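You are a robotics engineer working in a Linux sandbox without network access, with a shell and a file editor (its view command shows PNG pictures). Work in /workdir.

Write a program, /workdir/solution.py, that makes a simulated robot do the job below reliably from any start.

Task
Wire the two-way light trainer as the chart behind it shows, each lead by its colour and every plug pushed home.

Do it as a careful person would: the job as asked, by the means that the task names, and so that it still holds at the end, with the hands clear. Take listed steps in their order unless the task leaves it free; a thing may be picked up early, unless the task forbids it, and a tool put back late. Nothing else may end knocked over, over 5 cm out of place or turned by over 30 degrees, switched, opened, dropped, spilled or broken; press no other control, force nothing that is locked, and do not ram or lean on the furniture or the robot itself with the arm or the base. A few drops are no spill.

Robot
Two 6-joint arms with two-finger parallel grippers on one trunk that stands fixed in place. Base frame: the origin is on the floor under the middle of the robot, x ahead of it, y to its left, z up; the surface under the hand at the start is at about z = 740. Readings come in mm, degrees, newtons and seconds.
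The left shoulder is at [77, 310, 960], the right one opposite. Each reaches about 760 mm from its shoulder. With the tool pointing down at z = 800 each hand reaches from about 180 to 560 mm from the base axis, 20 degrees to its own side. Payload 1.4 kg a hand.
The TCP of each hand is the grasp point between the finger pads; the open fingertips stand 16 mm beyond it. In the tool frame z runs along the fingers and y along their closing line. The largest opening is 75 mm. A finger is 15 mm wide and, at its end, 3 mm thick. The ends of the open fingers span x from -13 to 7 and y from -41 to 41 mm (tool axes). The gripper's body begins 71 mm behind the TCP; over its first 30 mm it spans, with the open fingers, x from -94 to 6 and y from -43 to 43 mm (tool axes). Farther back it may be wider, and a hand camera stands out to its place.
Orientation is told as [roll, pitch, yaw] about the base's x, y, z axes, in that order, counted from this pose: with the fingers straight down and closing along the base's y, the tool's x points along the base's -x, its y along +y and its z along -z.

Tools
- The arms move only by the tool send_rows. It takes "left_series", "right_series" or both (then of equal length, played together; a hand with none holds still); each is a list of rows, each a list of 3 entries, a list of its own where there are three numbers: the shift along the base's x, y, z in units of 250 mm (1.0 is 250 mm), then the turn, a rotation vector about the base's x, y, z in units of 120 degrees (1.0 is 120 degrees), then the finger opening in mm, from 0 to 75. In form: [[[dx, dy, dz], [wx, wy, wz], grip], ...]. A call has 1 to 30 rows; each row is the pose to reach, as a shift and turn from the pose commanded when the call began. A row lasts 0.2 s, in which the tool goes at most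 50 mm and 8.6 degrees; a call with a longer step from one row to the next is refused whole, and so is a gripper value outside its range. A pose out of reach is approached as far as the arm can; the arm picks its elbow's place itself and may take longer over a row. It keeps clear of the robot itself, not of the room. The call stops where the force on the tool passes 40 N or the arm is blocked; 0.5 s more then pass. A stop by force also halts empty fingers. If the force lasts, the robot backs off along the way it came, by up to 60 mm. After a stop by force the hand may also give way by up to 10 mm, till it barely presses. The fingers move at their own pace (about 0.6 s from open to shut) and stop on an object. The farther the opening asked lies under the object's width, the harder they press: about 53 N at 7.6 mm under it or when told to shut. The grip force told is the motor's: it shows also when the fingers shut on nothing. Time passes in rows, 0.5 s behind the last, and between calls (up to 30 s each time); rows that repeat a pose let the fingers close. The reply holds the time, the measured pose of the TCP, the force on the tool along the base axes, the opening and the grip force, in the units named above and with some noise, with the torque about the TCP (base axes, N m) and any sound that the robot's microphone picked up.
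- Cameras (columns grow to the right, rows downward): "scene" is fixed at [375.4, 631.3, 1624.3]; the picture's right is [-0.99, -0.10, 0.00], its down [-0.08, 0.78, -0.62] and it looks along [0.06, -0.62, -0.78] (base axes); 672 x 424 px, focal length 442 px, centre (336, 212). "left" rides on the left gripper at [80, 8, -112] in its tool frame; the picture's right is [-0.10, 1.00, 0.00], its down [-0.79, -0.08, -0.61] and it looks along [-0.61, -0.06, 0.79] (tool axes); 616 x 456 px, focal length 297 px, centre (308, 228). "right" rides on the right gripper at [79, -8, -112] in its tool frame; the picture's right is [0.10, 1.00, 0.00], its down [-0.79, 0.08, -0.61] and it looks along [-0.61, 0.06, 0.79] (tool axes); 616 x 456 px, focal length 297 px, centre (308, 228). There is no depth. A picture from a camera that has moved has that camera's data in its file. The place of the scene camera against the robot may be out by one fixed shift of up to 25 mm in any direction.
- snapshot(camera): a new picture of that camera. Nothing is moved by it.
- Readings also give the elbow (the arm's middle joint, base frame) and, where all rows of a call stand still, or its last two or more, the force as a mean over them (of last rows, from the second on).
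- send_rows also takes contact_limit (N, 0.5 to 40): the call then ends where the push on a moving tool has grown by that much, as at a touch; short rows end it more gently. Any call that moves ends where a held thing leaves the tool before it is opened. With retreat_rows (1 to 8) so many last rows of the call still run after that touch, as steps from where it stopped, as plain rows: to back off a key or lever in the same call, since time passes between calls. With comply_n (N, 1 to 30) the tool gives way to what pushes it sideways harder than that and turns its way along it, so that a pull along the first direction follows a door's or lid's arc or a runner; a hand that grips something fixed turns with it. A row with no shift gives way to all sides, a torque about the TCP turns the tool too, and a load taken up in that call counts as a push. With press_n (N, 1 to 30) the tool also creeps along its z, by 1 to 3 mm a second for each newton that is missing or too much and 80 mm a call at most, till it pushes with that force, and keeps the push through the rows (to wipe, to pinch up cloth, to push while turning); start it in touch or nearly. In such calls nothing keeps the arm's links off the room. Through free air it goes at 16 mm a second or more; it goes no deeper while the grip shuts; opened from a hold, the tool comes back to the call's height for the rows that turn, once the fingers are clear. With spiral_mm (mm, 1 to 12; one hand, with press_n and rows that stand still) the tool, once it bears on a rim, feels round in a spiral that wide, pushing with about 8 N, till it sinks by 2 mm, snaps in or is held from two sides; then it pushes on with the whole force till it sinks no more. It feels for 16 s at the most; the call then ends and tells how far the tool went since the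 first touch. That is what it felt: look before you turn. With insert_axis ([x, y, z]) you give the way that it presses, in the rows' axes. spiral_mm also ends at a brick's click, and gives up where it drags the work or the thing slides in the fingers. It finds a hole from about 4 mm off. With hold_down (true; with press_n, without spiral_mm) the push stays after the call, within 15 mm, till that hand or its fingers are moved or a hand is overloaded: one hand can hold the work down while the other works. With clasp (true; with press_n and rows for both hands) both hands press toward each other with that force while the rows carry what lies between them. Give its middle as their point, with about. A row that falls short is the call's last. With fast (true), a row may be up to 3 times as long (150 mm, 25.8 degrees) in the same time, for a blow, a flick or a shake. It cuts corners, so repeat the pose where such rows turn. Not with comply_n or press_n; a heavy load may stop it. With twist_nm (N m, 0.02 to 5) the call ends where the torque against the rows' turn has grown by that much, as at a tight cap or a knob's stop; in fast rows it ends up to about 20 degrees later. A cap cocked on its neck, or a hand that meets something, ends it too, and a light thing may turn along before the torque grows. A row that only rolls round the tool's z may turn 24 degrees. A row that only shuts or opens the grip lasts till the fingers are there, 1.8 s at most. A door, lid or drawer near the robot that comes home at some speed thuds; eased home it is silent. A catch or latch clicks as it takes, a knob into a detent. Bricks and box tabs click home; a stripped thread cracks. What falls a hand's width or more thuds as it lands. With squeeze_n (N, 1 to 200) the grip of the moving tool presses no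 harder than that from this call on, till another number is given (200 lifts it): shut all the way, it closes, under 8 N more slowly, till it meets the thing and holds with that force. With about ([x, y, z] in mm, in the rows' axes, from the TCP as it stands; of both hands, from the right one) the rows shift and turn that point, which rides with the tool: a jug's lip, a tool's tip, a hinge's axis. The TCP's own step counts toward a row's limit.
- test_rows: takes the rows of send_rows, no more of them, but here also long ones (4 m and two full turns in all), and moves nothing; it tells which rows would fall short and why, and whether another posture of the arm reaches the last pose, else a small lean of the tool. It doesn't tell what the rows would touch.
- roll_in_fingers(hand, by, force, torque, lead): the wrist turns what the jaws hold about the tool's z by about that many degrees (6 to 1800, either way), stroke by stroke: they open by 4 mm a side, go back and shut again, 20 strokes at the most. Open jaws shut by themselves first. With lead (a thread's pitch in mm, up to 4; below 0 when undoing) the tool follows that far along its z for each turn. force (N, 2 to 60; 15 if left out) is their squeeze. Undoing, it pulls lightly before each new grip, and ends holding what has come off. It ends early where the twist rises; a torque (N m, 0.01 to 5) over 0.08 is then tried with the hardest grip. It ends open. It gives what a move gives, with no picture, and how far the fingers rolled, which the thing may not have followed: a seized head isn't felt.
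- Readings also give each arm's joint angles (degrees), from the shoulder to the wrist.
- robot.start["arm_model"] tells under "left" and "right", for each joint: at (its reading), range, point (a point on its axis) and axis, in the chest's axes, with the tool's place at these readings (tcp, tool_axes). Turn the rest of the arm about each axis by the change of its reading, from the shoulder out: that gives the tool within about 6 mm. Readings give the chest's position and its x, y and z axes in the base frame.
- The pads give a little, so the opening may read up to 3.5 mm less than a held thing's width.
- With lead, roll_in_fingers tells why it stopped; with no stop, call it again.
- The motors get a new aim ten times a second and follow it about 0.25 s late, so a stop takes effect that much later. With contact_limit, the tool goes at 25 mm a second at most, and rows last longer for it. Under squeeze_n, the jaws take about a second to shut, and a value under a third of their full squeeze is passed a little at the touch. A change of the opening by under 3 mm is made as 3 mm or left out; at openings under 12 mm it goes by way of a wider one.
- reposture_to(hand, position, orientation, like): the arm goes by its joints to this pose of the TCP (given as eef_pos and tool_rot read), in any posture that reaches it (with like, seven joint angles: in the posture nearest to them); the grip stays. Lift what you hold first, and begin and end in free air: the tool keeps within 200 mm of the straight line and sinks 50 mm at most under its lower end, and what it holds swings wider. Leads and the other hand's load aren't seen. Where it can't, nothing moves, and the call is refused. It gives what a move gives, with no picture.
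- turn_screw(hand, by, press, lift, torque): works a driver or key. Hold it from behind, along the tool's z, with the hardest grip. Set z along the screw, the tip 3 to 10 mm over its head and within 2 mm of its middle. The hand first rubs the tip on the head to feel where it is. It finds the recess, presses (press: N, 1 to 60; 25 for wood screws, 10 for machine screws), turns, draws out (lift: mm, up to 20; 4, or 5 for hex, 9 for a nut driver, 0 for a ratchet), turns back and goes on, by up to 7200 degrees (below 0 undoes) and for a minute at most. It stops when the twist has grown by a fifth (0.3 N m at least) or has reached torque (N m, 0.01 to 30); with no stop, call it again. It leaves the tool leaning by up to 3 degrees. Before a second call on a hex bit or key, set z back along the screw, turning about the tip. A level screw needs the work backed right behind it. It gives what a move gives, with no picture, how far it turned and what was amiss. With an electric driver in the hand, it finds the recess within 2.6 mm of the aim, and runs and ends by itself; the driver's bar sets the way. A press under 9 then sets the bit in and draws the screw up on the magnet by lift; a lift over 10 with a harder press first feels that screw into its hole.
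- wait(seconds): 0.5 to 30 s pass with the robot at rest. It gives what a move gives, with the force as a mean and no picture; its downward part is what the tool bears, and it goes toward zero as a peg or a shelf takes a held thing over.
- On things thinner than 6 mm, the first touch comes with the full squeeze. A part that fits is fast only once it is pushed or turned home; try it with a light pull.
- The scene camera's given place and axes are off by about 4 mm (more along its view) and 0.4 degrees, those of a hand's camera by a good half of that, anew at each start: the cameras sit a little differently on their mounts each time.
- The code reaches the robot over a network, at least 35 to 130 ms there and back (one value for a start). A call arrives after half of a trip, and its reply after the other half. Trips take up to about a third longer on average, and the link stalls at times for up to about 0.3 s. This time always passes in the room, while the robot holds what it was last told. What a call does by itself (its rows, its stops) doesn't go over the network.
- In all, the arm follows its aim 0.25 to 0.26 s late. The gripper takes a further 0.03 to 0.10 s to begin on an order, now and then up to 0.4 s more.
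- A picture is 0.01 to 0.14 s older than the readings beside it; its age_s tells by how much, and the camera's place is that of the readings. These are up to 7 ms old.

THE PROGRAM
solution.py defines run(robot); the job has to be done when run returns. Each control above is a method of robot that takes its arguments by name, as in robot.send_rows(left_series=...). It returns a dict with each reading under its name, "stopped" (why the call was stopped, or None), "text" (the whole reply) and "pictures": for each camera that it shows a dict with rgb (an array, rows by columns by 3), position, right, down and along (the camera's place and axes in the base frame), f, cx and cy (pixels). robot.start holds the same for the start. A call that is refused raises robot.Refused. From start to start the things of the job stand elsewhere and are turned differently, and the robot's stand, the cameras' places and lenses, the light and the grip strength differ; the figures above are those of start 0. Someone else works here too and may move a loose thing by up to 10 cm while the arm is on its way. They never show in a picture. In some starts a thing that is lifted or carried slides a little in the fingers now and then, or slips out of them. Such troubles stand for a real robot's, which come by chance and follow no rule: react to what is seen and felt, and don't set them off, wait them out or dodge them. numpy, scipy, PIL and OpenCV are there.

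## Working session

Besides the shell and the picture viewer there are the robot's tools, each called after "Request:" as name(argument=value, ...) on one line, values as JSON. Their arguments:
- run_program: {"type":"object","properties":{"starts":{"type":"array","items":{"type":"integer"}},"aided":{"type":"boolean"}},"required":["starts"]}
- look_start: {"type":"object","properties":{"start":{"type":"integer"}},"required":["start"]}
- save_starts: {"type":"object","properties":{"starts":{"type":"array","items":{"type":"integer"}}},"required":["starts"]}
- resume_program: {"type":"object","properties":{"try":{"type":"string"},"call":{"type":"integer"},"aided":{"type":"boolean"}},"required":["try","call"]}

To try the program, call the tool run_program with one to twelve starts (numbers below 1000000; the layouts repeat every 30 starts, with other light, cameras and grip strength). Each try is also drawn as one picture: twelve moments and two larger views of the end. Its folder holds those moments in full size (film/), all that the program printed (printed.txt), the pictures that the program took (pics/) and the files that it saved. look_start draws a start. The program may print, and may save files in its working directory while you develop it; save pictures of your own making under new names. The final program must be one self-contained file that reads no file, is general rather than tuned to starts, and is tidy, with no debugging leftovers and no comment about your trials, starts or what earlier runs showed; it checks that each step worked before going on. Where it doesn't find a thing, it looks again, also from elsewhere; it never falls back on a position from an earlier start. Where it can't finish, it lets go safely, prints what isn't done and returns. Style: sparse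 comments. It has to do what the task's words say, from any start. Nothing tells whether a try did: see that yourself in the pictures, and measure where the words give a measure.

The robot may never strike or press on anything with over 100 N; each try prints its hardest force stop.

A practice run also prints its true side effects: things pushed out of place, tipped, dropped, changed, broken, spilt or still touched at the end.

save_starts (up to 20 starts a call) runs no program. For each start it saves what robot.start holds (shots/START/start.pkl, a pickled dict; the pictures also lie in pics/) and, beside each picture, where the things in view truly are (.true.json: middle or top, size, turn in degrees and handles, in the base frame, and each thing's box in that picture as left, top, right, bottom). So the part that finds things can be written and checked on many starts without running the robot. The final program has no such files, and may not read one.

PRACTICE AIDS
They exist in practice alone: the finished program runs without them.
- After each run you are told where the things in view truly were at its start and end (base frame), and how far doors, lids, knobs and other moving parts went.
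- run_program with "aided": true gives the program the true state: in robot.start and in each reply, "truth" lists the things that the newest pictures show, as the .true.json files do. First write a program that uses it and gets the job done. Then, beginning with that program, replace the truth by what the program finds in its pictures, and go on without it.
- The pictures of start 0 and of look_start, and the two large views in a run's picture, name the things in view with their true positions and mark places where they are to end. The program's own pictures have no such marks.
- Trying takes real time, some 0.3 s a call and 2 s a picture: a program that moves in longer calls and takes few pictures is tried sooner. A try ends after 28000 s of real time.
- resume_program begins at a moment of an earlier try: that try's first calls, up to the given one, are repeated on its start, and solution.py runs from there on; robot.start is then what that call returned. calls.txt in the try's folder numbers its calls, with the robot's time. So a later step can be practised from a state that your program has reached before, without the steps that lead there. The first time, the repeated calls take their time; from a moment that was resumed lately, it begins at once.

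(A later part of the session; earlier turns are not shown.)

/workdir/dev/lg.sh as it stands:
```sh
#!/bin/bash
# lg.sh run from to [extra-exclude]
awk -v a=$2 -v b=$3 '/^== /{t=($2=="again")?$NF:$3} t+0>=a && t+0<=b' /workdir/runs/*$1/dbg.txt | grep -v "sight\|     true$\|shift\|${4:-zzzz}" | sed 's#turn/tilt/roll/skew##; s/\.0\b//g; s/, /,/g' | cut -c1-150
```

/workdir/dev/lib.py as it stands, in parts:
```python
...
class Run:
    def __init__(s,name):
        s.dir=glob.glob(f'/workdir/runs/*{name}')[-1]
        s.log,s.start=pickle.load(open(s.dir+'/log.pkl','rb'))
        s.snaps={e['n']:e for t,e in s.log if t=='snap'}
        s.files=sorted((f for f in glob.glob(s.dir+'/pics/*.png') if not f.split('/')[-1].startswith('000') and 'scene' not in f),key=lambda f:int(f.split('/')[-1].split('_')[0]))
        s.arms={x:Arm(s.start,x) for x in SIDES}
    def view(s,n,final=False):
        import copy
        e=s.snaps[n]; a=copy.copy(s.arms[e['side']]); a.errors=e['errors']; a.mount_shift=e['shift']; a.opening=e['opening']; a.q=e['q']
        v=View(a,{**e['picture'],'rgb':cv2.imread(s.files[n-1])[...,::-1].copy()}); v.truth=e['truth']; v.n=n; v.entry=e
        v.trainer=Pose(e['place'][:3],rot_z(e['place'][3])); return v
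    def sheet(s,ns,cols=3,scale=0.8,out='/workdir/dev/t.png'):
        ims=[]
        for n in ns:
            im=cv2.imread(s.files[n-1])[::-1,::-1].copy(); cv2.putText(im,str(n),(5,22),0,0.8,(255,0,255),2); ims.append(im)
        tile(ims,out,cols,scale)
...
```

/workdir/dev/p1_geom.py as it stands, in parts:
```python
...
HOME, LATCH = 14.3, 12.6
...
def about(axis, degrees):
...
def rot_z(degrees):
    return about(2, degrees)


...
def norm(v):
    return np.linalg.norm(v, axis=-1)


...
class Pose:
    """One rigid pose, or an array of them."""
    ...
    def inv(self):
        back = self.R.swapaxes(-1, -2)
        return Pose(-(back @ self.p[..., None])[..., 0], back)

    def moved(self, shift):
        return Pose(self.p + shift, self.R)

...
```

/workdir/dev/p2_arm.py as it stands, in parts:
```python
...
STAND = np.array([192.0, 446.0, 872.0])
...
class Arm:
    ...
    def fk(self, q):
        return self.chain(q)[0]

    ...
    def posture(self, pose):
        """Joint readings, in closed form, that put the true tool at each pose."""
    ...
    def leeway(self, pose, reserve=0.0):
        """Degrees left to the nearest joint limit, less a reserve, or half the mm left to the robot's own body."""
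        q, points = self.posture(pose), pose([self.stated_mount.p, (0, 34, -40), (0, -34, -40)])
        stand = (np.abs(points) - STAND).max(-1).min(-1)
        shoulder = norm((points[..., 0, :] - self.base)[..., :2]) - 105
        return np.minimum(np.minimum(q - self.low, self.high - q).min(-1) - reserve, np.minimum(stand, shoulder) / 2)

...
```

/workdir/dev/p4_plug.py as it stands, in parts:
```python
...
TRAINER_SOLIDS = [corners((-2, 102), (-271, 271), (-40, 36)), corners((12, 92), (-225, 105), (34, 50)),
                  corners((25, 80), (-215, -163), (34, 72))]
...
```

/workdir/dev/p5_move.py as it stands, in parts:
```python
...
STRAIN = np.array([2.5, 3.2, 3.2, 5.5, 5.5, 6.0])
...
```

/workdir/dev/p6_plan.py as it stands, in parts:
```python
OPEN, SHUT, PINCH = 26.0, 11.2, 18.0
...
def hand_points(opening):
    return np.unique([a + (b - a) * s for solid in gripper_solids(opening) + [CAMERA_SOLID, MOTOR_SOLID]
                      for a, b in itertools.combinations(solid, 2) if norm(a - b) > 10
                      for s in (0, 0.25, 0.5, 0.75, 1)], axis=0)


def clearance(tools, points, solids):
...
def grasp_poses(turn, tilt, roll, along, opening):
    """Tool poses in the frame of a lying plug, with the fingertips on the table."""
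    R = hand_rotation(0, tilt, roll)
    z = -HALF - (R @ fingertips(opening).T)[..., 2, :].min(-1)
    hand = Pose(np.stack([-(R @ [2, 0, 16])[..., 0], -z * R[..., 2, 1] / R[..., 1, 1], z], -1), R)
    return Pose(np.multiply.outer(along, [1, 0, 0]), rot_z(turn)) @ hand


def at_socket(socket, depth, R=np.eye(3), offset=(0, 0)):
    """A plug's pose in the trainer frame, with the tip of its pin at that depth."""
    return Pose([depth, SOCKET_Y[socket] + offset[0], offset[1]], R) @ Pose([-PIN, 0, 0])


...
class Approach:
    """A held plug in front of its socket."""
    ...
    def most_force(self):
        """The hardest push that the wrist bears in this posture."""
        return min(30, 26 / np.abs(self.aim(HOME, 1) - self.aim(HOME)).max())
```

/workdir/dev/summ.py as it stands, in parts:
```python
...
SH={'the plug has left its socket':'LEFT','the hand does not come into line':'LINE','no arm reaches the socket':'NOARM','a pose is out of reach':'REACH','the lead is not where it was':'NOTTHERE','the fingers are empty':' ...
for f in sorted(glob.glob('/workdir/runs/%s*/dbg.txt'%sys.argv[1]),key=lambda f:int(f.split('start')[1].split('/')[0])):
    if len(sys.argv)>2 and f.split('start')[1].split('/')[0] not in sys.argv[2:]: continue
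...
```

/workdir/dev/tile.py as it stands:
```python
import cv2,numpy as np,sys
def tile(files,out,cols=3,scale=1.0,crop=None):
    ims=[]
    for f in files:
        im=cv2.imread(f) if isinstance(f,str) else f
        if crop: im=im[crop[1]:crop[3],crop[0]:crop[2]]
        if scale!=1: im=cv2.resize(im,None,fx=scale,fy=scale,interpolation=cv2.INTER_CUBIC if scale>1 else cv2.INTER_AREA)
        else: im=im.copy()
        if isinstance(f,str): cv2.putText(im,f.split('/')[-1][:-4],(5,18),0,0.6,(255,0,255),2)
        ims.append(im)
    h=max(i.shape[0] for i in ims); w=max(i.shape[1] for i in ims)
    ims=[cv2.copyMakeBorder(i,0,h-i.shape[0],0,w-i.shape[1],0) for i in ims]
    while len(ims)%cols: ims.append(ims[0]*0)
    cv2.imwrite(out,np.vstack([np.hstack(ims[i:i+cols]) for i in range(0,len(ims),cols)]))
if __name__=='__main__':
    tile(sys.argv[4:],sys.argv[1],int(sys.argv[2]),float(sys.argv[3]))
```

View /workdir/dev/t.png

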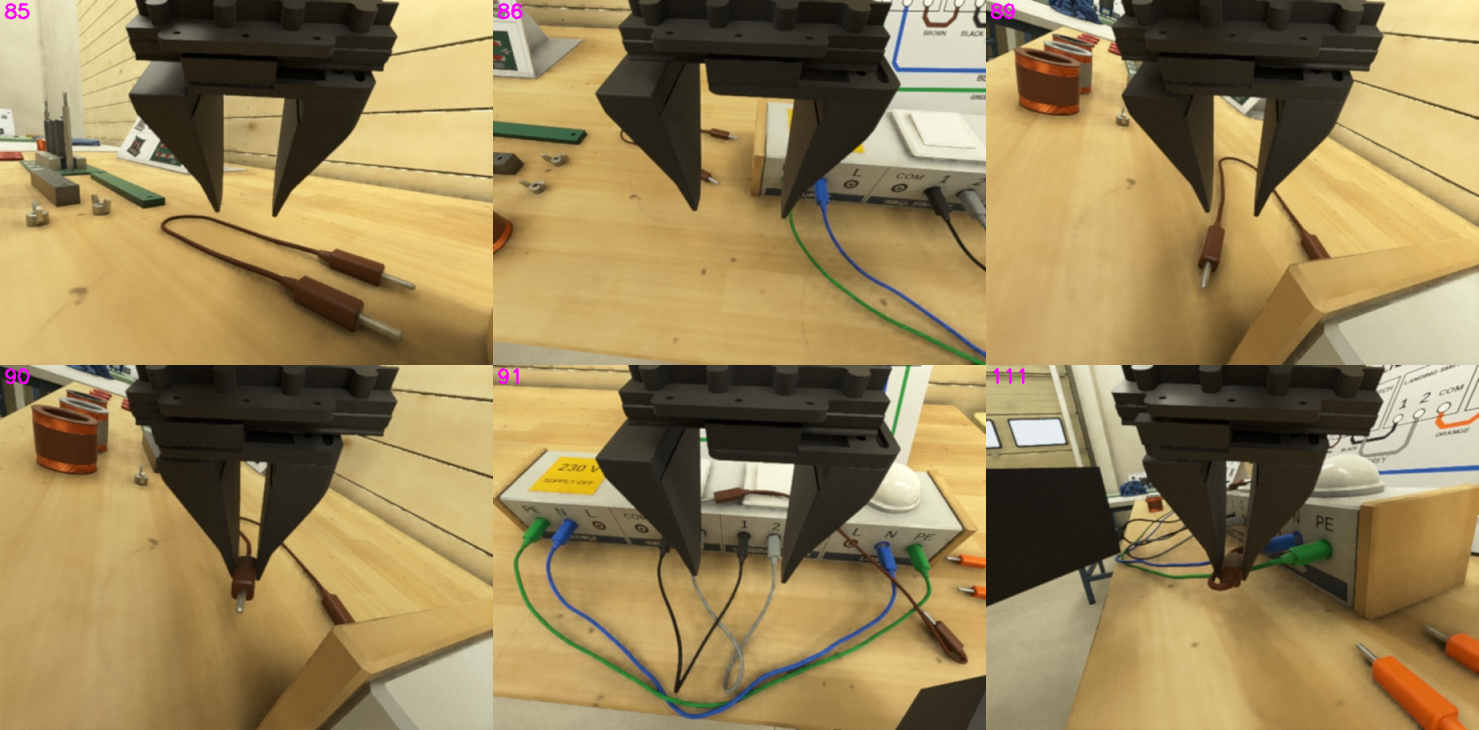

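```bash
cd /workdir/dev && grep -H "passed its limit" /workdir/runs/02[345]*/dbg.txt | sed 's#/workdir/runs/##; s#/dbg.txt##' | cut -c1-130; python3 - <<'E'
from lib import *
rows=[]
for d in sorted(glob.glob('/workdir/runs/02[45]_*')):
    r=Run(d.split('/')[-1]); prev=None
    for t,e in r.log:
        if t=='move' and e['by'][-1]=='tow':
            F=norm(e['F']); lag=np.abs(e['cmd']-e['q']); st=np.interp(e['q'][2],(30,70),(1,0))
            flagged=F>4+3.5*st and (lag>STRAIN*(1+1.6*st)).any()
            rows.append((F,flagged,st,(lag/STRAIN).max(),d.split('/')[-1],e['clock'],e['by'][-2]))
F=np.array([r[0] for r in rows]); fl=np.array([r[1] for r in rows]); st=np.array([r[2] for r in rows])
print(len(rows), 'unflagged pct',np.percentile(F[~fl],[50,90,99,99.7,100]))
print('flagged',np.sort(F[fl]).round().astype(int).tolist())
for r in sorted([r for r in rows if not r[1] and r[0]>8.5],key=lambda r:-r[0])[:22]: print(round(r[0],1),round(r[2],1),round(r[3],1),*r[4:])
E
```

```text
023_start17:  !! 885.9 stopped in row 5 (right hand): the force on the tool passed its limit at 40 N (the reading None
023_start5:  !! 508.4 stopped in row 7 (left hand): the force on the tool passed its limit at 40 N (the readings None
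023_start5:  !! 685.2 stopped in row 6 (left hand): the force on the tool passed its limit at 40 N (the readings None
023_start9:  !! 1101.2 stopped in row 7 (left hand): the force on the tool passed its limit at 40 N (the readings None
024_start12:  !! 1062.9 stopped in row 9 (right hand): the force on the tool passed its limit at 40 N (the reading None
024_start17:  !! 741.5 stopped in row 6 (right hand): the force on the tool passed its limit at 40 N (the reading None
025_start17:  !! 948.4 stopped in row 3 (right hand): the force on the tool passed its limit at 58 N (the reading rip
025_start17:  !! 964.1 stopped in row 1 (right hand): the force on the tool passed its limit at 74 N (the reading None
025_start29:  !! 779.3 stopped in row 1 (left hand): the force on the tool passed its limit at 40 N (the readings None
3009 unflagged pct [ 1.8  3.5  5.7  7.1 12.4]
flagged [6, 7, 7, 7, 7, 7, 8, 8, 9, 9, 9, 10, 10, 11, 11, 12, 12, 12, 14, 15, 16, 18, 18, 20, 22]
12.4 0.0 0.8 025_start17 947.2 fly
12.3 0.0 0.9 024_start12 266.7 lay_down
8.7 0.0 0.6 025_start13 1806.7 carry
8.6 0.0 0.8 025_start11 1451.2 carry
```

```bash
cd /workdir/dev && python3 - <<'E'
from lib import *
for name,a,b in (('025_start29',772,786),('025_start17',948,966)):
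    r=Run(name); T=Pose(r.snaps[80]['place'][:3],rot_z(r.snaps[80]['place'][3])).inv()
    for t,e in r.log:
        if t=='move' and a<e['clock']<b: print(round(e['clock'],1),e['by'][-2:],e['n'],e['F'],e['cmd']-e['q'],T(r.arms[e['side']].fk(e['q']).p).round(),e['q'].round(),e['opening'])
        if t=='move' and a<e['clock']<b and e['text']: print('   ',e['text'][:420].replace('\n',' '))
E
./lg.sh 025_start29 690 790 "crept\|eased\|hold\|tried\|seen\|push\|met" | head -30
```

```text
772.4 ['go', 'drive'] 2 [0.6 0.4 0.9] [ 0.   0.4  0.5 -0.4  0.2  0.2] [-64.  99.  12.] [ 34.  22. 128.   3. 118.  45.] 25.5
774.6 ['go', 'drive'] 7 [-1.2  0.   1.6] [-0.5  0.6  0.3 -0.2 -1.   0.3] [-61. 102.   4.] [ 33.  24. 129.   1. 118.  44.] 25.5
776.6 ['go', 'drive'] 7 [-0.7 -0.2  1.5] [-0.7  0.5  0.7 -0.7 -0.9 -0.1] [-61.  99.   4.] [ 34.  24. 128.   2. 118.  45.] 25.5
778.4 ['set_down', 'drive'] 6 [-5.4 -1.1 10.8] [-0.4  2.2  0.8 -2.6 -0.8 -0.3] [-60. 102. -18.] [ 33.  28. 129.  -4. 117.  44.] 25.7
779.3 ['grasp', 'set_grip'] 1 [-0.6 -0.9  0.5] [0. 0. 0. 0. 0. 0.] [-60. 103. -16.] [ 33.  28. 129.  -4. 118.  44.] 11.2
    clock: 779.3 left_eef_pos: [397.7, 140.6, 765.2] left_tool_rot: [-0.7, -37.7, 18.0] left_ft_force: [-0.6, -0.9, 0.5] left_mean force: [-4.72, -1.19, 11.06] left_ft_torque: [0.01, 0.04, -0.02] left_opening: 11.2 left_grasp_force: 60.5 left_joint angles: [33.1, 28.0, 0.0, 129.4, -3.9, 117.8, 44.1] left_elbow: [180.9, 222.0, 1193.1] right_eef_pos: [248.7, -434.4, 1010.3] right_tool_rot: [1.3, 0.7, -36.6] right_ft_force:
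780.3 ['lift', 'tow'] 2 [ 1.3 -0.1 -0.6] [ 0.2 -0.8 -0.8  0.8  0.6  0.3] [-63.  96.  20.] [ 34.  22. 126.   7. 118.  45.] 11.2
781.8 ['carry', 'tow'] 3 [-0.2  0.3 -1.1] [ 0.2 -0.7 -1.2  1.   0.4  0.3] [-65.  79.  75.] [ 36.  16. 118.  22. 118.  48.] 11.2
783.1 ['carry', 'tow'] 4 [ 0.3  0.  -0.6] [ 0.2 -1.   0.4 -0.5 -0.  -0.3] [-88.  48.  80.] [ 41.  13. 122.  16. 112.  34.] 11.2
784.3 ['insert', 'tow'] 3 [-0.9  0.3  1.3] [-0.2  0.4 -0.2 -0.4 -0.  -0.4] [-63.  45.  38.] [ 38.  22. 123.   5. 111.  31.] 11.0
785.1 ['insert', 'tow'] 1 [-0.1  0.1  0.5] [-0.3  0.3  0.1 -0.6 -0.1 -0.5] [-59.  44.  21.] [ 38.  25. 123.   1. 111.  31.] 11.0
948.4 ['fly', 'tow'] 3 [ 0.2  0.  -0.7] [0. 0. 0. 0. 0. 0.] [ -72. -201.  273.] [-77. -16. 105.  72.  54. -32.] 11.2
    clock: 948.4 left_eef_pos: [254.3, 433.8, 1009.2] left_tool_rot: [0.4, -0.4, 34.3] left_ft_force: [0.4, 0.3, 0.1] left_ft_torque: [0.02, 0.0, 0.01] left_opening: 75.0 left_grasp_force: 0.1 left_joint angles: [-34.3, 1.6, 0.0, 96.2, 81.8, 90.4, 0.0] left_elbow: [82.9, 316.0, 1224.0] right_eef_pos: [188.7, -505.4, 1054.0] right_tool_rot: [21.6, -34.6, -45.9] right_ft_force: [0.2, 0.0, -0.7] right_ft_torque: [-0.01, -0.
949.8 ['tow', 'drive'] 3 [ 0.1 -0.7  1.1] [-0.8 -0.2  0.7  0.3 -0.4 -0.7] [ -65. -258.  275.] [-85. -18. 107.  64.  55. -47.] 10.8
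951.0 ['lay_down', 'tow'] 2 [ 0.4  1.1 -1.5] [-0.5  0.8 -0.3  0.8  0.1 -0.4] [ -84. -294.  277.] [-90. -12. 100.  73.  59. -59.] 10.8
952.0 ['lay_down', 'tow'] 2 [ 0.7 -1.4  1. ] [-0.4  0.4  0.4 -0.   0.  -0.3] [ -84. -295.  226.] [-90. -14. 113.  62.  59. -59.] 10.8
952.9 ['lay_down', 'tow'] 2 [-0.1 -0.2  0.3] [-0.2  0.9  0.4  0.1  0.2 -0. ] [ -83. -297.  176.] [-90. -14. 124.  50.  59. -60.] 10.8
953.9 ['lay_down', 'tow'] 2 [ 0.9 -0.7  0.4] [ 0.   1.3  0.5 -0.3  0.2  0.2] [ -83. -298.  125.] [-90. -11. 134.  37.  59. -60.] 10.8
954.8 ['lay_down', 'tow'] 2 [0.  0.2 1.6] [-0.1  1.3  0.7 -0.4  0.1  0.3] [ -81. -300.   73.] [-90.  -4. 142.  23.  59. -60.] 10.8
955.8 ['lay_down', 'tow'] 2 [ 0.  -0.1  0.6] [ 0.2  1.3  0.2 -0.   0.1  0.4] [ -83. -300.   19.] [-90.   6. 148.   7.  59. -60.] 10.8
957.6 ['go', 'drive'] 6 [-0.7  0.5  0. ] [ 0.7  1.3 -0.3  0.2  0.3  0.8] [ -88. -297.   -0.] [-91.  10. 150.   2.  59. -60.] 10.8
959.5 ['go', 'drive'] 7 [-0.6  0.2  0.2] [-0.   0.8  0.1  0.8 -0.1  0. ] [ -82. -296.   -1.] [-90.  11. 148.   2.  60. -59.] 10.8
961.5 ['go', 'drive'] 7 [-0.4 -0.1  0. ] [0.5 0.9 0.4 0.1 0.2 0.6] [ -87. -298.    0.] [-91.  10. 149.   3.  59. -60.] 10.8
963.3 ['set_down', 'drive'] 6 [-8.4  9.  26.9] [ 0.8  3.9  0.4 -2.5  1.  -0.1] [ -85. -296.  -20.] [-91.  16. 150.  -5.  58. -59.] 10.8
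964.1 ['let_go', 'set_grip'] 1 [ 0.1 -0.8 -0.4] [0. 0. 0. 0. 0. 0.] [ -84. -294.  -20.] [-91.  16. 150.  -5.  58. -59.] 20.8
    clock: 964.1 left_eef_pos: [254.4, 433.7, 1009.2] left_tool_rot: [0.4, -0.4, 34.2] left_ft_force: [0.1, -0.1, -0.1] left_mean force: [-0.1, 0.04, 0.61] left_ft_torque: [-0.05, -0.01, -0.01] left_opening: 75.0 left_grasp_force: 0.0 left_joint angles: [-34.2, 1.6, 0.0, 96.2, 81.8, 90.4, 0.0] left_elbow: [82.9, 316.0, 1224.0] right_eef_pos: [114.6, -563.1, 761.1] right_tool_rot: [-0.5, -36.8, -26.5] right_ft_force: [0.1
965.6 ['go', 'drive'] 5 [ 0.4 -0.5 -0.2] [-0.  -0.2 -0.9  0.9 -0.1 -0.1] [ -87. -292.   46.] [-91.  -0. 146.  16.  58. -58.] 25.1
== black 697.2 [1,5,6,7,8,9,10]
  scan 77 black 0.76/0.19@[-121,89,62] 0.50/0.84@[-192,-32,101] true [-97,96,-144]
 plan black 4 right 0.4 0.4 7.800000190734863 [-121.1,89.4] 61.8  0 34 0 0 True
  scan 78 black 0.61/0.47@[-118,96,62] true [-97,96,-144]
  touch [5.2,-0.9,6.2] gap 6.3 F [-2.3,-3.4,8.3]
  grip 10.8
  lifted 79 10.8 stray [0,10,0]
  rest 0.3 [-56,90,0]
== black 735.8 [1,5,6,7,8,9,10]
  scan 80 black 0.79/0.00@[-47,86,5] true [-20,78,177]
 plan black 4 left 0.4 0.4 0 [-47.3,86.1] 5.5  0 34 0 0 True
  scan 81 black 0.50/0.00@[-41,86,9] true [-20,78,177]
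  touch [-1.1,-0,-0.5] gap -0.5 F [-4.6,1.2,8.9]
  grip 15.6
  lifted 82 15.4 stray [0,0,0]
  setback with plug: the grip is not clean
  rest 1.6 [-56,126,20]
  SETBACK the grip is not clean
== black 766.9 [1,5,6,7,8,9,10]
  scan 83 black 0.68/0.00@[-66,121,20] true [-37,117,-163]
 plan black 4 left 0.4 0.4 0 [-65.9,121.2] 19.9  0 34 0 0 True
  scan 84 black 0.69/0.03@[-62,120,19] true [-37,117,-163]
  touch [0.5,1.7,-0.4] gap -0.5 F [-5.4,-1.1,10.8]
  !! 779.3 stopped in row 1 (left hand): the force on the tool passed its limit at 40 N (the readings None
  grip 11.2
  lifted 85 11.2 stray [0,0,0]
```

```bash
cd /workdir/dev && sed -n 1,203p p2_arm.py | grep -v "^\s*$" | sed -n 1,125p
```

```text
FINGER = np.array([[8, 0, 16], [8, 3, 16], [-4, 0, 16], [-4, 3, 16], [8, 7, -8], [-20, 0, -8],
                   [-20, 7, -8], [8, 27, -52], [8, 26, -66], [8, 0, -66], [-52, 0, -52],
                   [-52, 27, -52], [-94, 27, -66], [-94, 0, -66]], float)
FINGER_APEX = np.array([8.5, 1.2, 12.5])
JOINTS = [0, 1, 3, 4, 5, 6]
STICTION = np.array([0.45, 0.9, 0.9, 0.65, 0.55, 0.55])
STIFFNESS = np.array([80.0, 80.0, 80.0, 12.0, 11.0, 11.0])
# The corner of the robot's stand, with room for the hand's camera.
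STAND = np.array([192.0, 446.0, 872.0])
DETOURS = corners((0, 12, -12, 30, -30, 60, -60, 90, -90), (0, -12, -25, 10),
                  (0, 10, -10, 22, -22, 40, -40, 65, -65, 100, -100, 150, -150, -220))
def fingertips(opening):
    return corners((8, -4), (-opening / 2 - 3, opening / 2 + 3), (16,))
def gripper_solids(opening):
    solids = [part * [1, s, 1] + [0, s * opening / 2, 0]
              for s in (1, -1) for part in (FINGER[:7], FINGER[4:])]
    return solids + [corners((8, -94), (-46, 46), (-64, -100))]
class Setback(Exception):
    """A step did not work and has to be begun again."""
class Lost(Setback):
    """A thing was not found."""
class Arm:
    """Kinematics of one arm, with the errors between its readings and its true pose."""
    def __init__(self, start, side):
        model, chest = start['arm_model'][side], np.array(start['chest position'], float)
        self.side, self.sign = side, 1 if side == 'left' else -1
        self.q0 = np.array(model['at'], float)[JOINTS]
        # The elbow is kept bent and the wrist off the trunk.
        low, high = np.array(model['range'], float)[JOINTS].T
        self.low = np.maximum(low + 2, [-110, -25, 24, -90, 30, -180])
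        self.high = np.minimum(high - 2, [110, 110, 160, 90, 150, 180])
        self.points = np.array(model['point'], float)[JOINTS] + chest
        axes = np.array(model['axis'], float)[JOINTS]
        self.axes = axes / np.linalg.norm(axes, axis=1)[:, None]
        self.tool0 = Pose(np.array(model['tcp']) + chest, rot(rotvec(np.array(model['tool_axes']).T)))
        self.base = self.points[0]
        self.measure_links()
        self.q = self.q0.copy()
        self.read(start)
        self.cmd, self.aim = self.q.copy(), self.fk(self.q)
        self.grip, self.load = 75.0, 0.0
        self.lens = stated_camera(start['pictures'][side])
        self.stated_mount = self.fk(self.q).inv() @ self.lens.pose
        self.mount_shift = np.zeros(3)
        # Six joint offsets, sag of shoulder and elbow with reach, turn of the camera on its mount.
        self.errors = np.zeros(11)
    def measure_links(self):
        tool, _, points = self.chain(np.array([0.0, 0, 90, 90, 90, 0]))
        wrist = np.r_[points[5, :2], points[4, 2]]
        self.wrist, self.drop = tool.inv()(wrist), points[3, 2] - wrist[2]
        self.shoulder = (points[1] - self.base)[[2, 0]]
        self.links = np.diff(points[1:4, [2, 0]], axis=0)
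    def read(self, reply):
        roll, pitch, yaw = reply[self.side + '_tool_rot']
        R = rot_z(yaw) @ about(1, pitch) @ about(0, roll) @ DOWN
        self.q = self.joints_of(Pose(reply[self.side + '_eef_pos'], R),
                                np.array(reply[self.side + '_joint angles'], float)[JOINTS])
        self.opening = reply[self.side + '_opening']
        self.force = np.array(reply[self.side + '_ft_force'], float)
    def allow_for_lag(self):
        """What the joints lag by, beyond their friction, is added to all further commands."""
        self.cmd = self.q + np.clip(self.cmd - self.q, -1.5 * STICTION, 1.5 * STICTION)
        self.aim = self.fk(self.cmd)
    def joints_of(self, pose, near):
        q = self.ik(pose, near)
        return near if q is None else q
    def chain(self, q):
        R, t, axes, points = np.eye(3), np.zeros(3), [], []
        for axis, point, angle in zip(self.axes, self.points, q - self.q0):
            axes.append(R @ axis)
            points.append(R @ point + t)
            R = R @ rot(axis * angle)
            t = points[-1] - R @ point
        return Pose(t, R) @ self.tool0, np.array(axes), np.array(points)
    def fk(self, q):
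        return self.chain(q)[0]
    def ik(self, pose, q):
        q = np.array(q, float)
        for _ in range(25):
            tool, axes, points = self.chain(q)
            J = np.vstack([np.radians(np.cross(axes, tool.p - points)).T, axes.T])
            error = np.r_[pose.p - tool.p, rotvec(pose.R @ tool.R.T)]
            if np.abs(error).max() < 0.005:
                return q
            step = np.linalg.solve(J.T @ J + 1e-4 * np.eye(6), J.T @ error)
            q += step * min(1.0, 25.0 / np.abs(step).max())
        return None
    def joint_error(self, q, errors=None):
        e = self.errors if errors is None else errors
        return e[:6] + np.array([0, e[6], e[7], 0, 0, 0]) * (q[..., 1:2] - 30.0) / 30.0
    def tool(self, q=None, errors=None):
        q = self.q if q is None else q
        return self.fk(q + self.joint_error(q, errors))
    def mount(self, errors=None):
        e = self.errors if errors is None else errors
        # Turned about the fingertips, whose place in the picture is known.
        turn, pivot = rot(e[8:]), FINGER_APEX * [1, 0, 1]
        return Pose(pivot - turn @ pivot, turn) @ self.stated_mount.moved(self.mount_shift)
    def posture(self, pose):
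        """Joint readings, in closed form, that put the true tool at each pose."""
        wrist = pose.p + pose.R @ self.wrist - self.base
        azimuth = heading(wrist)
        M = rot_z(-azimuth) @ pose.R @ DOWN
        pitch = np.arctan2(M[..., 0, 2], M[..., 2, 2])
        span = np.stack([wrist[..., 2] + self.drop * np.cos(pitch),
                         norm(wrist[..., :2]) + self.drop * np.sin(pitch)], -1) - self.shoulder
        (a, b), (upper, fore) = norm(self.links), heading(self.links)
        bend = np.arccos(np.clip((norm(span) ** 2 - a * a - b * b) / (2 * a * b), -1, 1))
        q1 = heading(span) - np.degrees(np.arctan2(b * np.sin(bend), a + b * np.cos(bend))) - upper
        q2 = 90 + np.degrees(bend) - (fore - upper)
        q = np.stack([-self.sign * azimuth, q1, q2, 180 + np.degrees(pitch) - q1 - q2,
                      90 - self.sign * np.degrees(np.arcsin(np.clip(M[..., 1, 2], -1, 1))),
                      self.sign * np.degrees(np.arctan2(M[..., 1, 0], M[..., 1, 1]))], -1)
        return q - self.joint_error(q)
    def leeway(self, pose, reserve=0.0):
        """Degrees left to the nearest joint limit, less a reserve, or half the mm left to the robot's own body."""
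        q, points = self.posture(pose), pose([self.stated_mount.p, (0, 34, -40), (0, -34, -40)])
        stand = (np.abs(points) - STAND).max(-1).min(-1)
        shoulder = norm((points[..., 0, :] - self.base)[..., :2]) - 105
        return np.minimum(np.minimum(q - self.low, self.high - q).min(-1) - reserve, np.minimum(stand, shoulder) / 2)
    def solve(self, pose):
        q = self.posture(pose)
        if np.minimum(q - self.low, self.high - q).min() < -1:
            raise Setback('a pose is out of reach')
        q = self.joints_of(pose, q + self.joint_error(q))
```

```bash
cd /workdir/dev && ./lg.sh 025_start6 58 140 "crept\|eased\|tried\|scan" | head -24; ./lg.sh 025_start6 1094 1150 "crept\|eased\|tried\|scan" | head -24; ./lg.sh 025_start11 1104 1150 "crept\|eased\|tried\|scan" | head -24
```

```text
(no output)
```

```bash
cd /workdir/dev && sed -n '/def solve/,$p' p2_arm.py; ./lg.sh 025_start6 57 140 "crept\|eased\|tried\|scan" | head -20; ./lg.sh 025_start6 1093 1150 "crept\|eased\|tried\|scan" | head -20; ./lg.sh 025_start11 1103 1150 "crept\|eased\|tried\|scan" | head -20
```

```text
    def solve(self, pose):
        q = self.posture(pose)
        if np.minimum(q - self.low, self.high - q).min() < -1:
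            raise Setback('a pose is out of reach')
        q = self.joints_of(pose, q + self.joint_error(q))
        return q - self.joint_error(q)

    def near(self, p, yaw, tilt=25.0, roll=0.0):
        """Joints for the reachable pose that is most like the one given."""
        turn, lean, pull = DETOURS.T
        outward = rot_z(heading(p - self.base))[:, 0]
        poses = Pose(p + pull[:, None] * outward, hand_rotation(yaw + turn, tilt + lean, roll))
        cost = np.abs(DETOURS) @ [0.7, 1, 1] + 100 * np.maximum(0, 3 - self.leeway(poses))
        return np.clip(self.posture(poses[cost.argmin()]), self.low, self.high)

    def over(self, tool, height):
        return self.near(np.r_[tool.p[:2], height], *hand_angles(tool.R))

    def give(self, q, force, point, torque=np.zeros(3)):
        """How far the soft joints must be aimed beyond q to exert a force at a point of the tool."""
        tool, axes, points = self.chain(q + self.joint_error(q))
        return np.degrees((axes * (np.cross(tool(point) - points, force) / 1000 + torque)).sum(1) / STIFFNESS)


class View:
    """One picture of a hand camera."""

    def __init__(self, arm, picture):
        self.arm, self.rgb, self.opening = arm, np.asarray(picture['rgb']), arm.opening
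        self.q = arm.joints_of(stated_camera(picture).pose @ arm.stated_mount.inv(), arm.q)
        self.in_hand = arm.lens.at(arm.mount())
        self.free = 1 - self.in_hand.silhouette(gripper_solids(self.opening), self.rgb.shape, 4)
        self.measured = None

    @property
    def camera(self):
        return self.arm.lens.at(self.measured or self.arm.tool(self.q) @ self.arm.mount())


def fingertip_shift(arm, views):
    """How far the camera sits from its stated place, by the tips of the open fingers."""
    bright = np.max([v.rgb.max(-1) for v in views], 0).astype(np.float32)
    tips = np.array([FINGER_APEX * [1, s, 1] + [0, s * views[0].opening / 2, 0] for s in (-1, 1)])
    found = []
    for u, v in arm.lens.at(arm.stated_mount).project(tips):
        patch = cv2.resize(cv2.getRectSubPix(bright, (41, 51), (u, v + 5)), None, fx=4, fy=4,
                           interpolation=cv2.INTER_CUBIC)
        dark = patch < (np.percentile(patch, 4) + np.percentile(patch[:120], 60)) / 2
        _, labels, stats, _ = cv2.connectedComponentsWithStats(dark.astype(np.uint8))
        rows, cols = np.nonzero(labels == 1 + stats[1:, 4].argmax())
        band = cols[(rows > rows.min() + 8) & (rows < rows.min() + 24)]
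        if not 3 < len(band) / 60 < 11:
            return None
        found.append([u - 20.4 + band.mean() / 4, v - 20.4 + rows.min() / 4])
    fit = least_squares(lambda d: (arm.lens.at(arm.stated_mount.moved(d)).project(tips) - found).ravel(),
                        np.zeros(3))
    return fit.x if np.abs(fit.fun).max() < 1.0 and norm(fit.x) < 12 else None


== green 57.6 []
 plan green 0 left 9.3 9.3 0 [-45.8,133.1] -99.8  0 34 8 20 True
  !! lag [-1.7,0.8,-0,-1.3,-3.6,-3.2] q [31.6,17.9,120.6,5.6,71.2,-42.3] F [0.7,0.2,1.7]
  touch [1,-1,-2.1] gap -2.3 F [-2,4.2,7.6]
  grip 11
  lifted 20 10.8 stray [0,0]
   hold [0.7,0.2,-0.1] 97
   hold [-0.4,-0,-0.4] 99
  seen [-18.5,-0.9,-3.3] []
   met (0,0) [4.4,0.9,-3.9] F [-2.3,0.2,-1.8]
   met (0,0) [1.3,0.6,-2.6] F [-2.5,1.4,-0.3]
   met (0,-2.5) [0.3,1.2,-3.3] F [-6.1,1.4,4.5]
   met (0,2.5) [1.3,0.7,-1.6] F [-4.5,0.7,2.5]
   hold [-1.4,-0.2,-1.2] 105
  seen [-24.6,7.5,-10.3] []
   met (0,0) [-0.1,2.5,-2.6] F [-7.8,1.5,4.1]
   met (0,0) [0.7,2.6,-3.1] F [-4.1,0.8,0.3]
   met (-2.5,0) [-2.2,-0.8,-7.2] F [-4,0.2,0.3]
   met (2.5,0) [0.8,2.8,-2.7] F [-6.7,1,6.3]
   met (0,-5) [-2.3,2.4,-11.9] F [-6.8,0.3,0.9]
== orange 1093.5 [0,1,2,3,4,5,6,7,10,11]
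  !! lag [0.3,2.3,-3.1,1.6,0.6,0.6] q [35.6,35.6,76.9,66.7,88.6,36.3] F [-2.8,-2.4,0.2]
 plan orange 8 right 2.2 2.2 27.600000381469727 [-46.3,-273.9] -5.7  0 34 0 0 True
  touch [8,-1.2,1.4] gap 1.3 F [-3.2,-0.6,8.8]
  grip 11.3
  lifted 113 11.3 stray [0,0]
   hold [-2,-0.3,0.2] 84
  landing 0.2 [-118,-275] -85.8
   hold [-0.6,-0.1,2.1] 86
  seen [-16,1.2,1.5] [([-23.7,-19.3,2.1],-4,74)]
   met (0,0) [-3.8,-1.5,-8.7] F [-6.1,-0.1,-0.4]
   met (0,0) [4.5,-0.5,1] F [-2.2,-0.3,1]
   met (0,-2.5) [1.5,-0.6,-8.2] F [-5.7,0.8,1.3]
   met (0,2.5) [4.6,-0.6,1.3] F [-4,0.3,1.4]
   hold [1.1,0.4,0.3] 85
  seen [-13.5,-3.3,-2.9] [([-28.1,-23.4,-0.8],-3,75)]
   met (0,0) [3.8,-1.9,-0.2] F [-7.5,0,4.9]
   met (0,0) [-1.1,-1.2,-7.2] F [-4.5,0.1,1]
   met (-2.5,0) [-1.2,-3.2,-6.7] F [-5.1,-0.5,-0.8]
   met (2.5,0) [-1.1,1.7,-6.7] F [-6.4,-0.2,2.4]
== orange 1103.5 [0,1,2,3,4,5,6,7,9,10,11]
 plan orange 8 right 0.4 0.4 68 [-141.1,49.7] 71.8  0 34 0 0 True
 tug 105.5 right [-152.8,11.5] [-145.5,-58.4] [-142.7,10.8] 87.7
  touch [4.1,-2.3,3] gap 3 F [-2.2,-2.5,7.9]
  grip 11.2
  lifted 121 11.2 stray [0,0]
   hold [-2.3,-0.6,2.7] 87
   hold [-0.8,-0.1,0.7] 94
  seen [-14.5,8.5,3.5] []
   met (0,0) [0.3,1.4,-4.5] F [-5.5,2.8,1.4]
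   met (0,0) [1.3,1.4,-4.5] F [-5.1,2.6,1.1]
   met (0,-2.5) [1.3,1.7,-6.5] F [-4,3.2,0.6]
   met (0,2.5) [1.7,0.8,-2.3] F [-4.1,3.5,-1.2]
   hold [-0.6,0.1,-0.2] 96
  seen [-15.5,3.9,-0.7] []
   met (0,0) [0.9,1.3,-4.6] F [-4.1,2.9,1.5]
   met (0,0) [1.8,1.3,-5.2] F [-6.6,2.3,2.4]
   met (-2.5,0) [1.6,-0,-3.6] F [-3.5,3.9,-0.4]
   met (2.5,0) [1.6,3.1,-3.7] F [-5.4,1,-0.5]
   met (0,-5) [1.6,1.9,-8.9] F [-6,1.8,3.1]
```

```bash
cd /workdir/dev && python3 - <<'E'
from lib import *
r=Run('025_start17'); v=r.view(max(r.snaps)); arm=v.arm; T=v.trainer
tilts=np.array([46,38,30,22,14,6]); holds=grasp_poses(0,tilts,0,0*tilts-2,SHUT).moved([0,0,-1.5]); hand=hand_points(SHUT)
for s in (9,10,11):
  for roll in (-24,0,12,24,33):
    home,before=[at_socket(s,d,about(0,roll))@holds for d in (HOME,-20)]
    print(s,roll,arm.leeway(T@home,10).round(),arm.leeway(T@before,3).round(),clearance(home,hand,TRAINER_SOLIDS).round(), arm.posture(T@home)[2].round())
E
./lg.sh 025_start17 136 140 "crept\|eased\|tried\|scan" | head -20
```

```text
9 -24 [-16. -11.  -5.   1.   8.  16.] [-28. -22. -13.  -6.   1.   7.] [ 13.   9.   2.  -1.  -6. -11.] [-30.  12. 148.  -8. 119.   3.]
9 0 [-17. -15. -12.  -4.   4.  10.] [-29. -21. -12.  -4.   4.  10.] [13. 12. 10.  3. -1. -9.] [-46.   6. 150.  -9.  90.  -0.]
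9 12 [-16. -11.  -7.  -2.   4.  11.] [-27. -23. -14.  -6.   2.   8.] [ 13.  12.   8.   2.  -4. -12.] [-55.   8. 149.  -8.  76.  -2.]
9 24 [-14.  -8.  -2.   4.  11.  18.] [-25. -20. -14.  -8.  -1.   6.] [ 13.   9.   2.  -3.  -7. -13.] [-63.  13. 147.  -6.  62.  -4.]
9 33 [-12.  -6.   1.   8.  16.  18.] [-24. -18. -11.  -4.   4.  12.] [ 13.   8.   1.  -6. -11. -19.] [-68.  18. 144.  -4.  52.  -6.]
10 -24 [-18. -10.  -9.  -6.   1.   7.] [-21. -21. -13.  -6.   1.   7.] [ 13.   9.   2.  -1.  -6. -11.] [-38.  11. 151. -13. 115.  -5.]
10 0 [-16.  -8.   0.   5.  10.  15.] [-16. -14. -11.  -4.   4.  10.] [13. 12. 10.  3. -1. -9.] [-55.   7. 150.  -8.  86.  -8.]
10 12 [-13.  -5.   3.  11.  17.  24.] [-14. -11.  -6.  -1.   5.  11.] [13. 12.  8.  2. -4. -9.] [-63.  10. 147.  -4.  72. -10.]
10 24 [-9. -1.  8. 16. 24. 27.] [-12.  -7.  -2.   5.  12.  19.] [ 13.   9.   2.  -1.  -6. -11.] [-70.  15. 142.  -0.  59. -12.]
10 33 [-6.  3. 10. 13. 16. 19.] [-11.  -5.   1.   9.  16.  24.] [ 13.   8.   1.  -6. -11. -16.] [-75.  21. 138.   4.  50. -14.]
11 -24 [-18. -11.  -2.   5.   8.  12.] [-19. -11.  -8.  -6.   1.   7.] [ 13.   9.   2.  -3.  -7. -13.] [-47.  10. 152. -17. 111. -13.]
11 0 [-13.  -5.   3.  11.  20.  28.] [-13.  -5.   2.   6.  11.  16.] [13. 12. 10.  3. -1. -9.] [-63.   9. 147.  -6.  82. -15.]
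11 12 [-9. -1.  7. 16. 25. 33.] [-7.  0.  7. 12. 18. 24.] [13. 12.  8.  2. -4. -9.] [-71.  13. 143.  -1.  69. -17.]
11 24 [-3.  5. 13. 20. 24. 27.] [-1.  5. 11. 18. 25. 32.] [ 13.   9.   2.  -1.  -6. -11.] [-77.  19. 137.   6.  57. -19.]
11 33 [ 1.  5.  9. 12. 16. 19.] [ 2.  8. 14. 19. 23. 27.] [ 13.   8.   1.  -6.  -9. -13.] [-81.  24. 132.  13.  49. -22.]
== blue 137 [1]
 plan blue 10 right 18.2 9 0 [-58.1,-142.4] -59.1  0 16 0 0 True
  touch [1,0.3,0.5] gap 0.4 F [-1.6,2,16.4]
  grip 11.2
  lifted 23 10.8 stray [0,0]
   hold [0.1,-0,0.8] 113
   hold [0,0,0.2] 115
  seen [-15.4,-1.6,-2.2] [([-33.3,1.3,-1.6],0,91)]
   met (0,0) [6.4,-0.3,-1.1] F [-2.4,-0.7,-2.4]
   push 17 [17.7,1.3,0] F [-17.4,0.9,5.1] 0.3 False
   push 22 [18.9,1.5,0.6] F [-20.4,-0.8,3.8] 0.5 False
   push 22.5 [19,1.6,0.6] F [-21.1,0.2,4.7] 0.5 False
  SETBACK no arm reaches the socket
```

```bash
cd /workdir/dev && python3 - <<'E'
from lib import *
r=Run('025_start17'); v=r.view(max(r.snaps)); arm=v.arm; T=v.trainer
hand=hand_points(SHUT)
print(T.inv()(arm.base))
for s in (9,10):
  for roll in (-30,-15,0,15,30):
    out=[]
    for tilt in (38,30,22):
        hold=grasp_poses(0,np.array([tilt]),0,np.array([-2]),SHUT).moved([0,0,-1.5])[0]
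        pose=T@at_socket(s,HOME-7,about(0,roll))@hold
        q, points = arm.posture(pose), pose([arm.stated_mount.p, (0, 34, -40), (0, -34, -40)])
        w=Approach(arm,T,hold,s,roll)
        try: mf=w.most_force()
        except Setback: mf=0
        out.append(f"t{tilt}: j{np.minimum(q-arm.low,arm.high-q).min():.0f} st{(np.abs(points)-STAND).max(-1).min():.0f} sh{norm((points[0]-arm.base)[:2])-105:.0f} room{clearance((at_socket(s,HOME,about(0,roll))@hold)[None],hand,TRAINER_SOLIDS)[0]:.0f} F{mf:.0f}")
    print(s,roll,' | '.join(out))
E
grep -h "short" /workdir/runs/02[0-5]_start17/dbg.txt | cut -c1-140 | sort | uniq -c | sort -rn | head -8
python3 -c "
from lib import *
r=Run('025_start6')
ns=[n for n,e in r.snaps.items() if e['by'] in('insert','peck') and (70<e['clock']<140 or 1110<e['clock']<1160)]
print(ns)
r.sheet([20,21,23,113,114,116],3,0.8,'/workdir/dev/t.png')"
```

```text
[-308.4 -146.1  138.9]
9 -30 t38: j3 st-23 sh38 room8 F30 | t30: j12 st-11 sh48 room1 F28 | t22: j21 st3 sh60 room-5 F26
9 -15 t38: j0 st-32 sh38 room12 F28 | t30: j9 st-23 sh46 room7 F25 | t22: j17 st-8 sh58 room2 F24
9 0 t38: j-1 st-34 sh39 room12 F27 | t30: j8 st-25 sh47 room10 F25 | t22: j17 st-8 sh58 room3 F23
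9 15 t38: j1 st-26 sh40 room12 F28 | t30: j10 st-16 sh50 room7 F25 | t22: j18 st-5 sh62 room2 F24
9 30 t38: j5 st-18 sh43 room8 F30 | t30: j13 st-5 sh54 room1 F28 | t22: j22 st9 sh67 room-5 F26
10 -30 t38: j-1 st-27 sh40 room8 F30 | t30: j8 st-27 sh47 room1 F27 | t22: j17 st-15 sh58 room-5 F26
10 -15 t38: j-1 st-18 sh43 room12 F28 | t30: j7 st-15 sh50 room7 F25 | t22: j16 st-8 sh60 room2 F24
10 0 t38: j1 st-9 sh47 room12 F27 | t30: j9 st-3 sh55 room10 F25 | t22: j18 st5 sh66 room3 F23
10 15 t38: j4 st-0 sh51 room12 F29 | t30: j13 st9 sh61 room7 F26 | t22: j21 st20 sh73 room2 F24
10 30 t38: j10 st8 sh56 room8 F30 | t30: j19 st20 sh68 room1 F29 | t22: j25 st34 sh82 room-5 F27
      2   !! short an: row 5 (row 5: the arm would meet the robot's body; short by 8.0 mm and 1.0 degrees) ['set_down', 'creep', 'go', 'drive']
      2   !! short an: row 5 (row 5: the arm would meet the robot's body; short by 7.0 mm and 1.0 degrees) ['set_down', 'creep', 'go', 'drive']
      1 right hand would fall short: row 1 (row 1: the arm would meet the robot's body; short by 23.0 mm and 6.0 degrees; no clear posture reaches t
      1 right hand out of reach, approached as far as the arm can: row 3 (row 3: the arm would meet the robot's body; short by 9.0 mm and 2.0 degree
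      1 9 34 ([4.0, 155.0, -13.0], -9, 'right hand would fall short: row 1 (row 1: the arm would mee') ([-2.0, 161.0, -13.0], -15, 'right hand would
      1 9 25 ([8.0, 146.0, 1.0], -2, 'right hand would fall short: row 1 (row 1: the arm would mee') ([3.0, 152.0, 1.0], -7, 'right hand would fall 
      1 11 34 ([7.0, 152.0, -11.0], -6, 'every row is in reach') ([1.0, 157.0, -11.0], -11, 'right hand would fall short: row 1 (row 1: the arm woul
      1 11 25 ([10.0, 142.0, 3.0], 3, 'every row is in reach') ([5.0, 148.0, 2.0], -2, 'every row is in reach') ([2.0, 152.0, 2.0], -6, 'right hand 
[21, 22, 23, 24, 25, 26, 114, 115]
```

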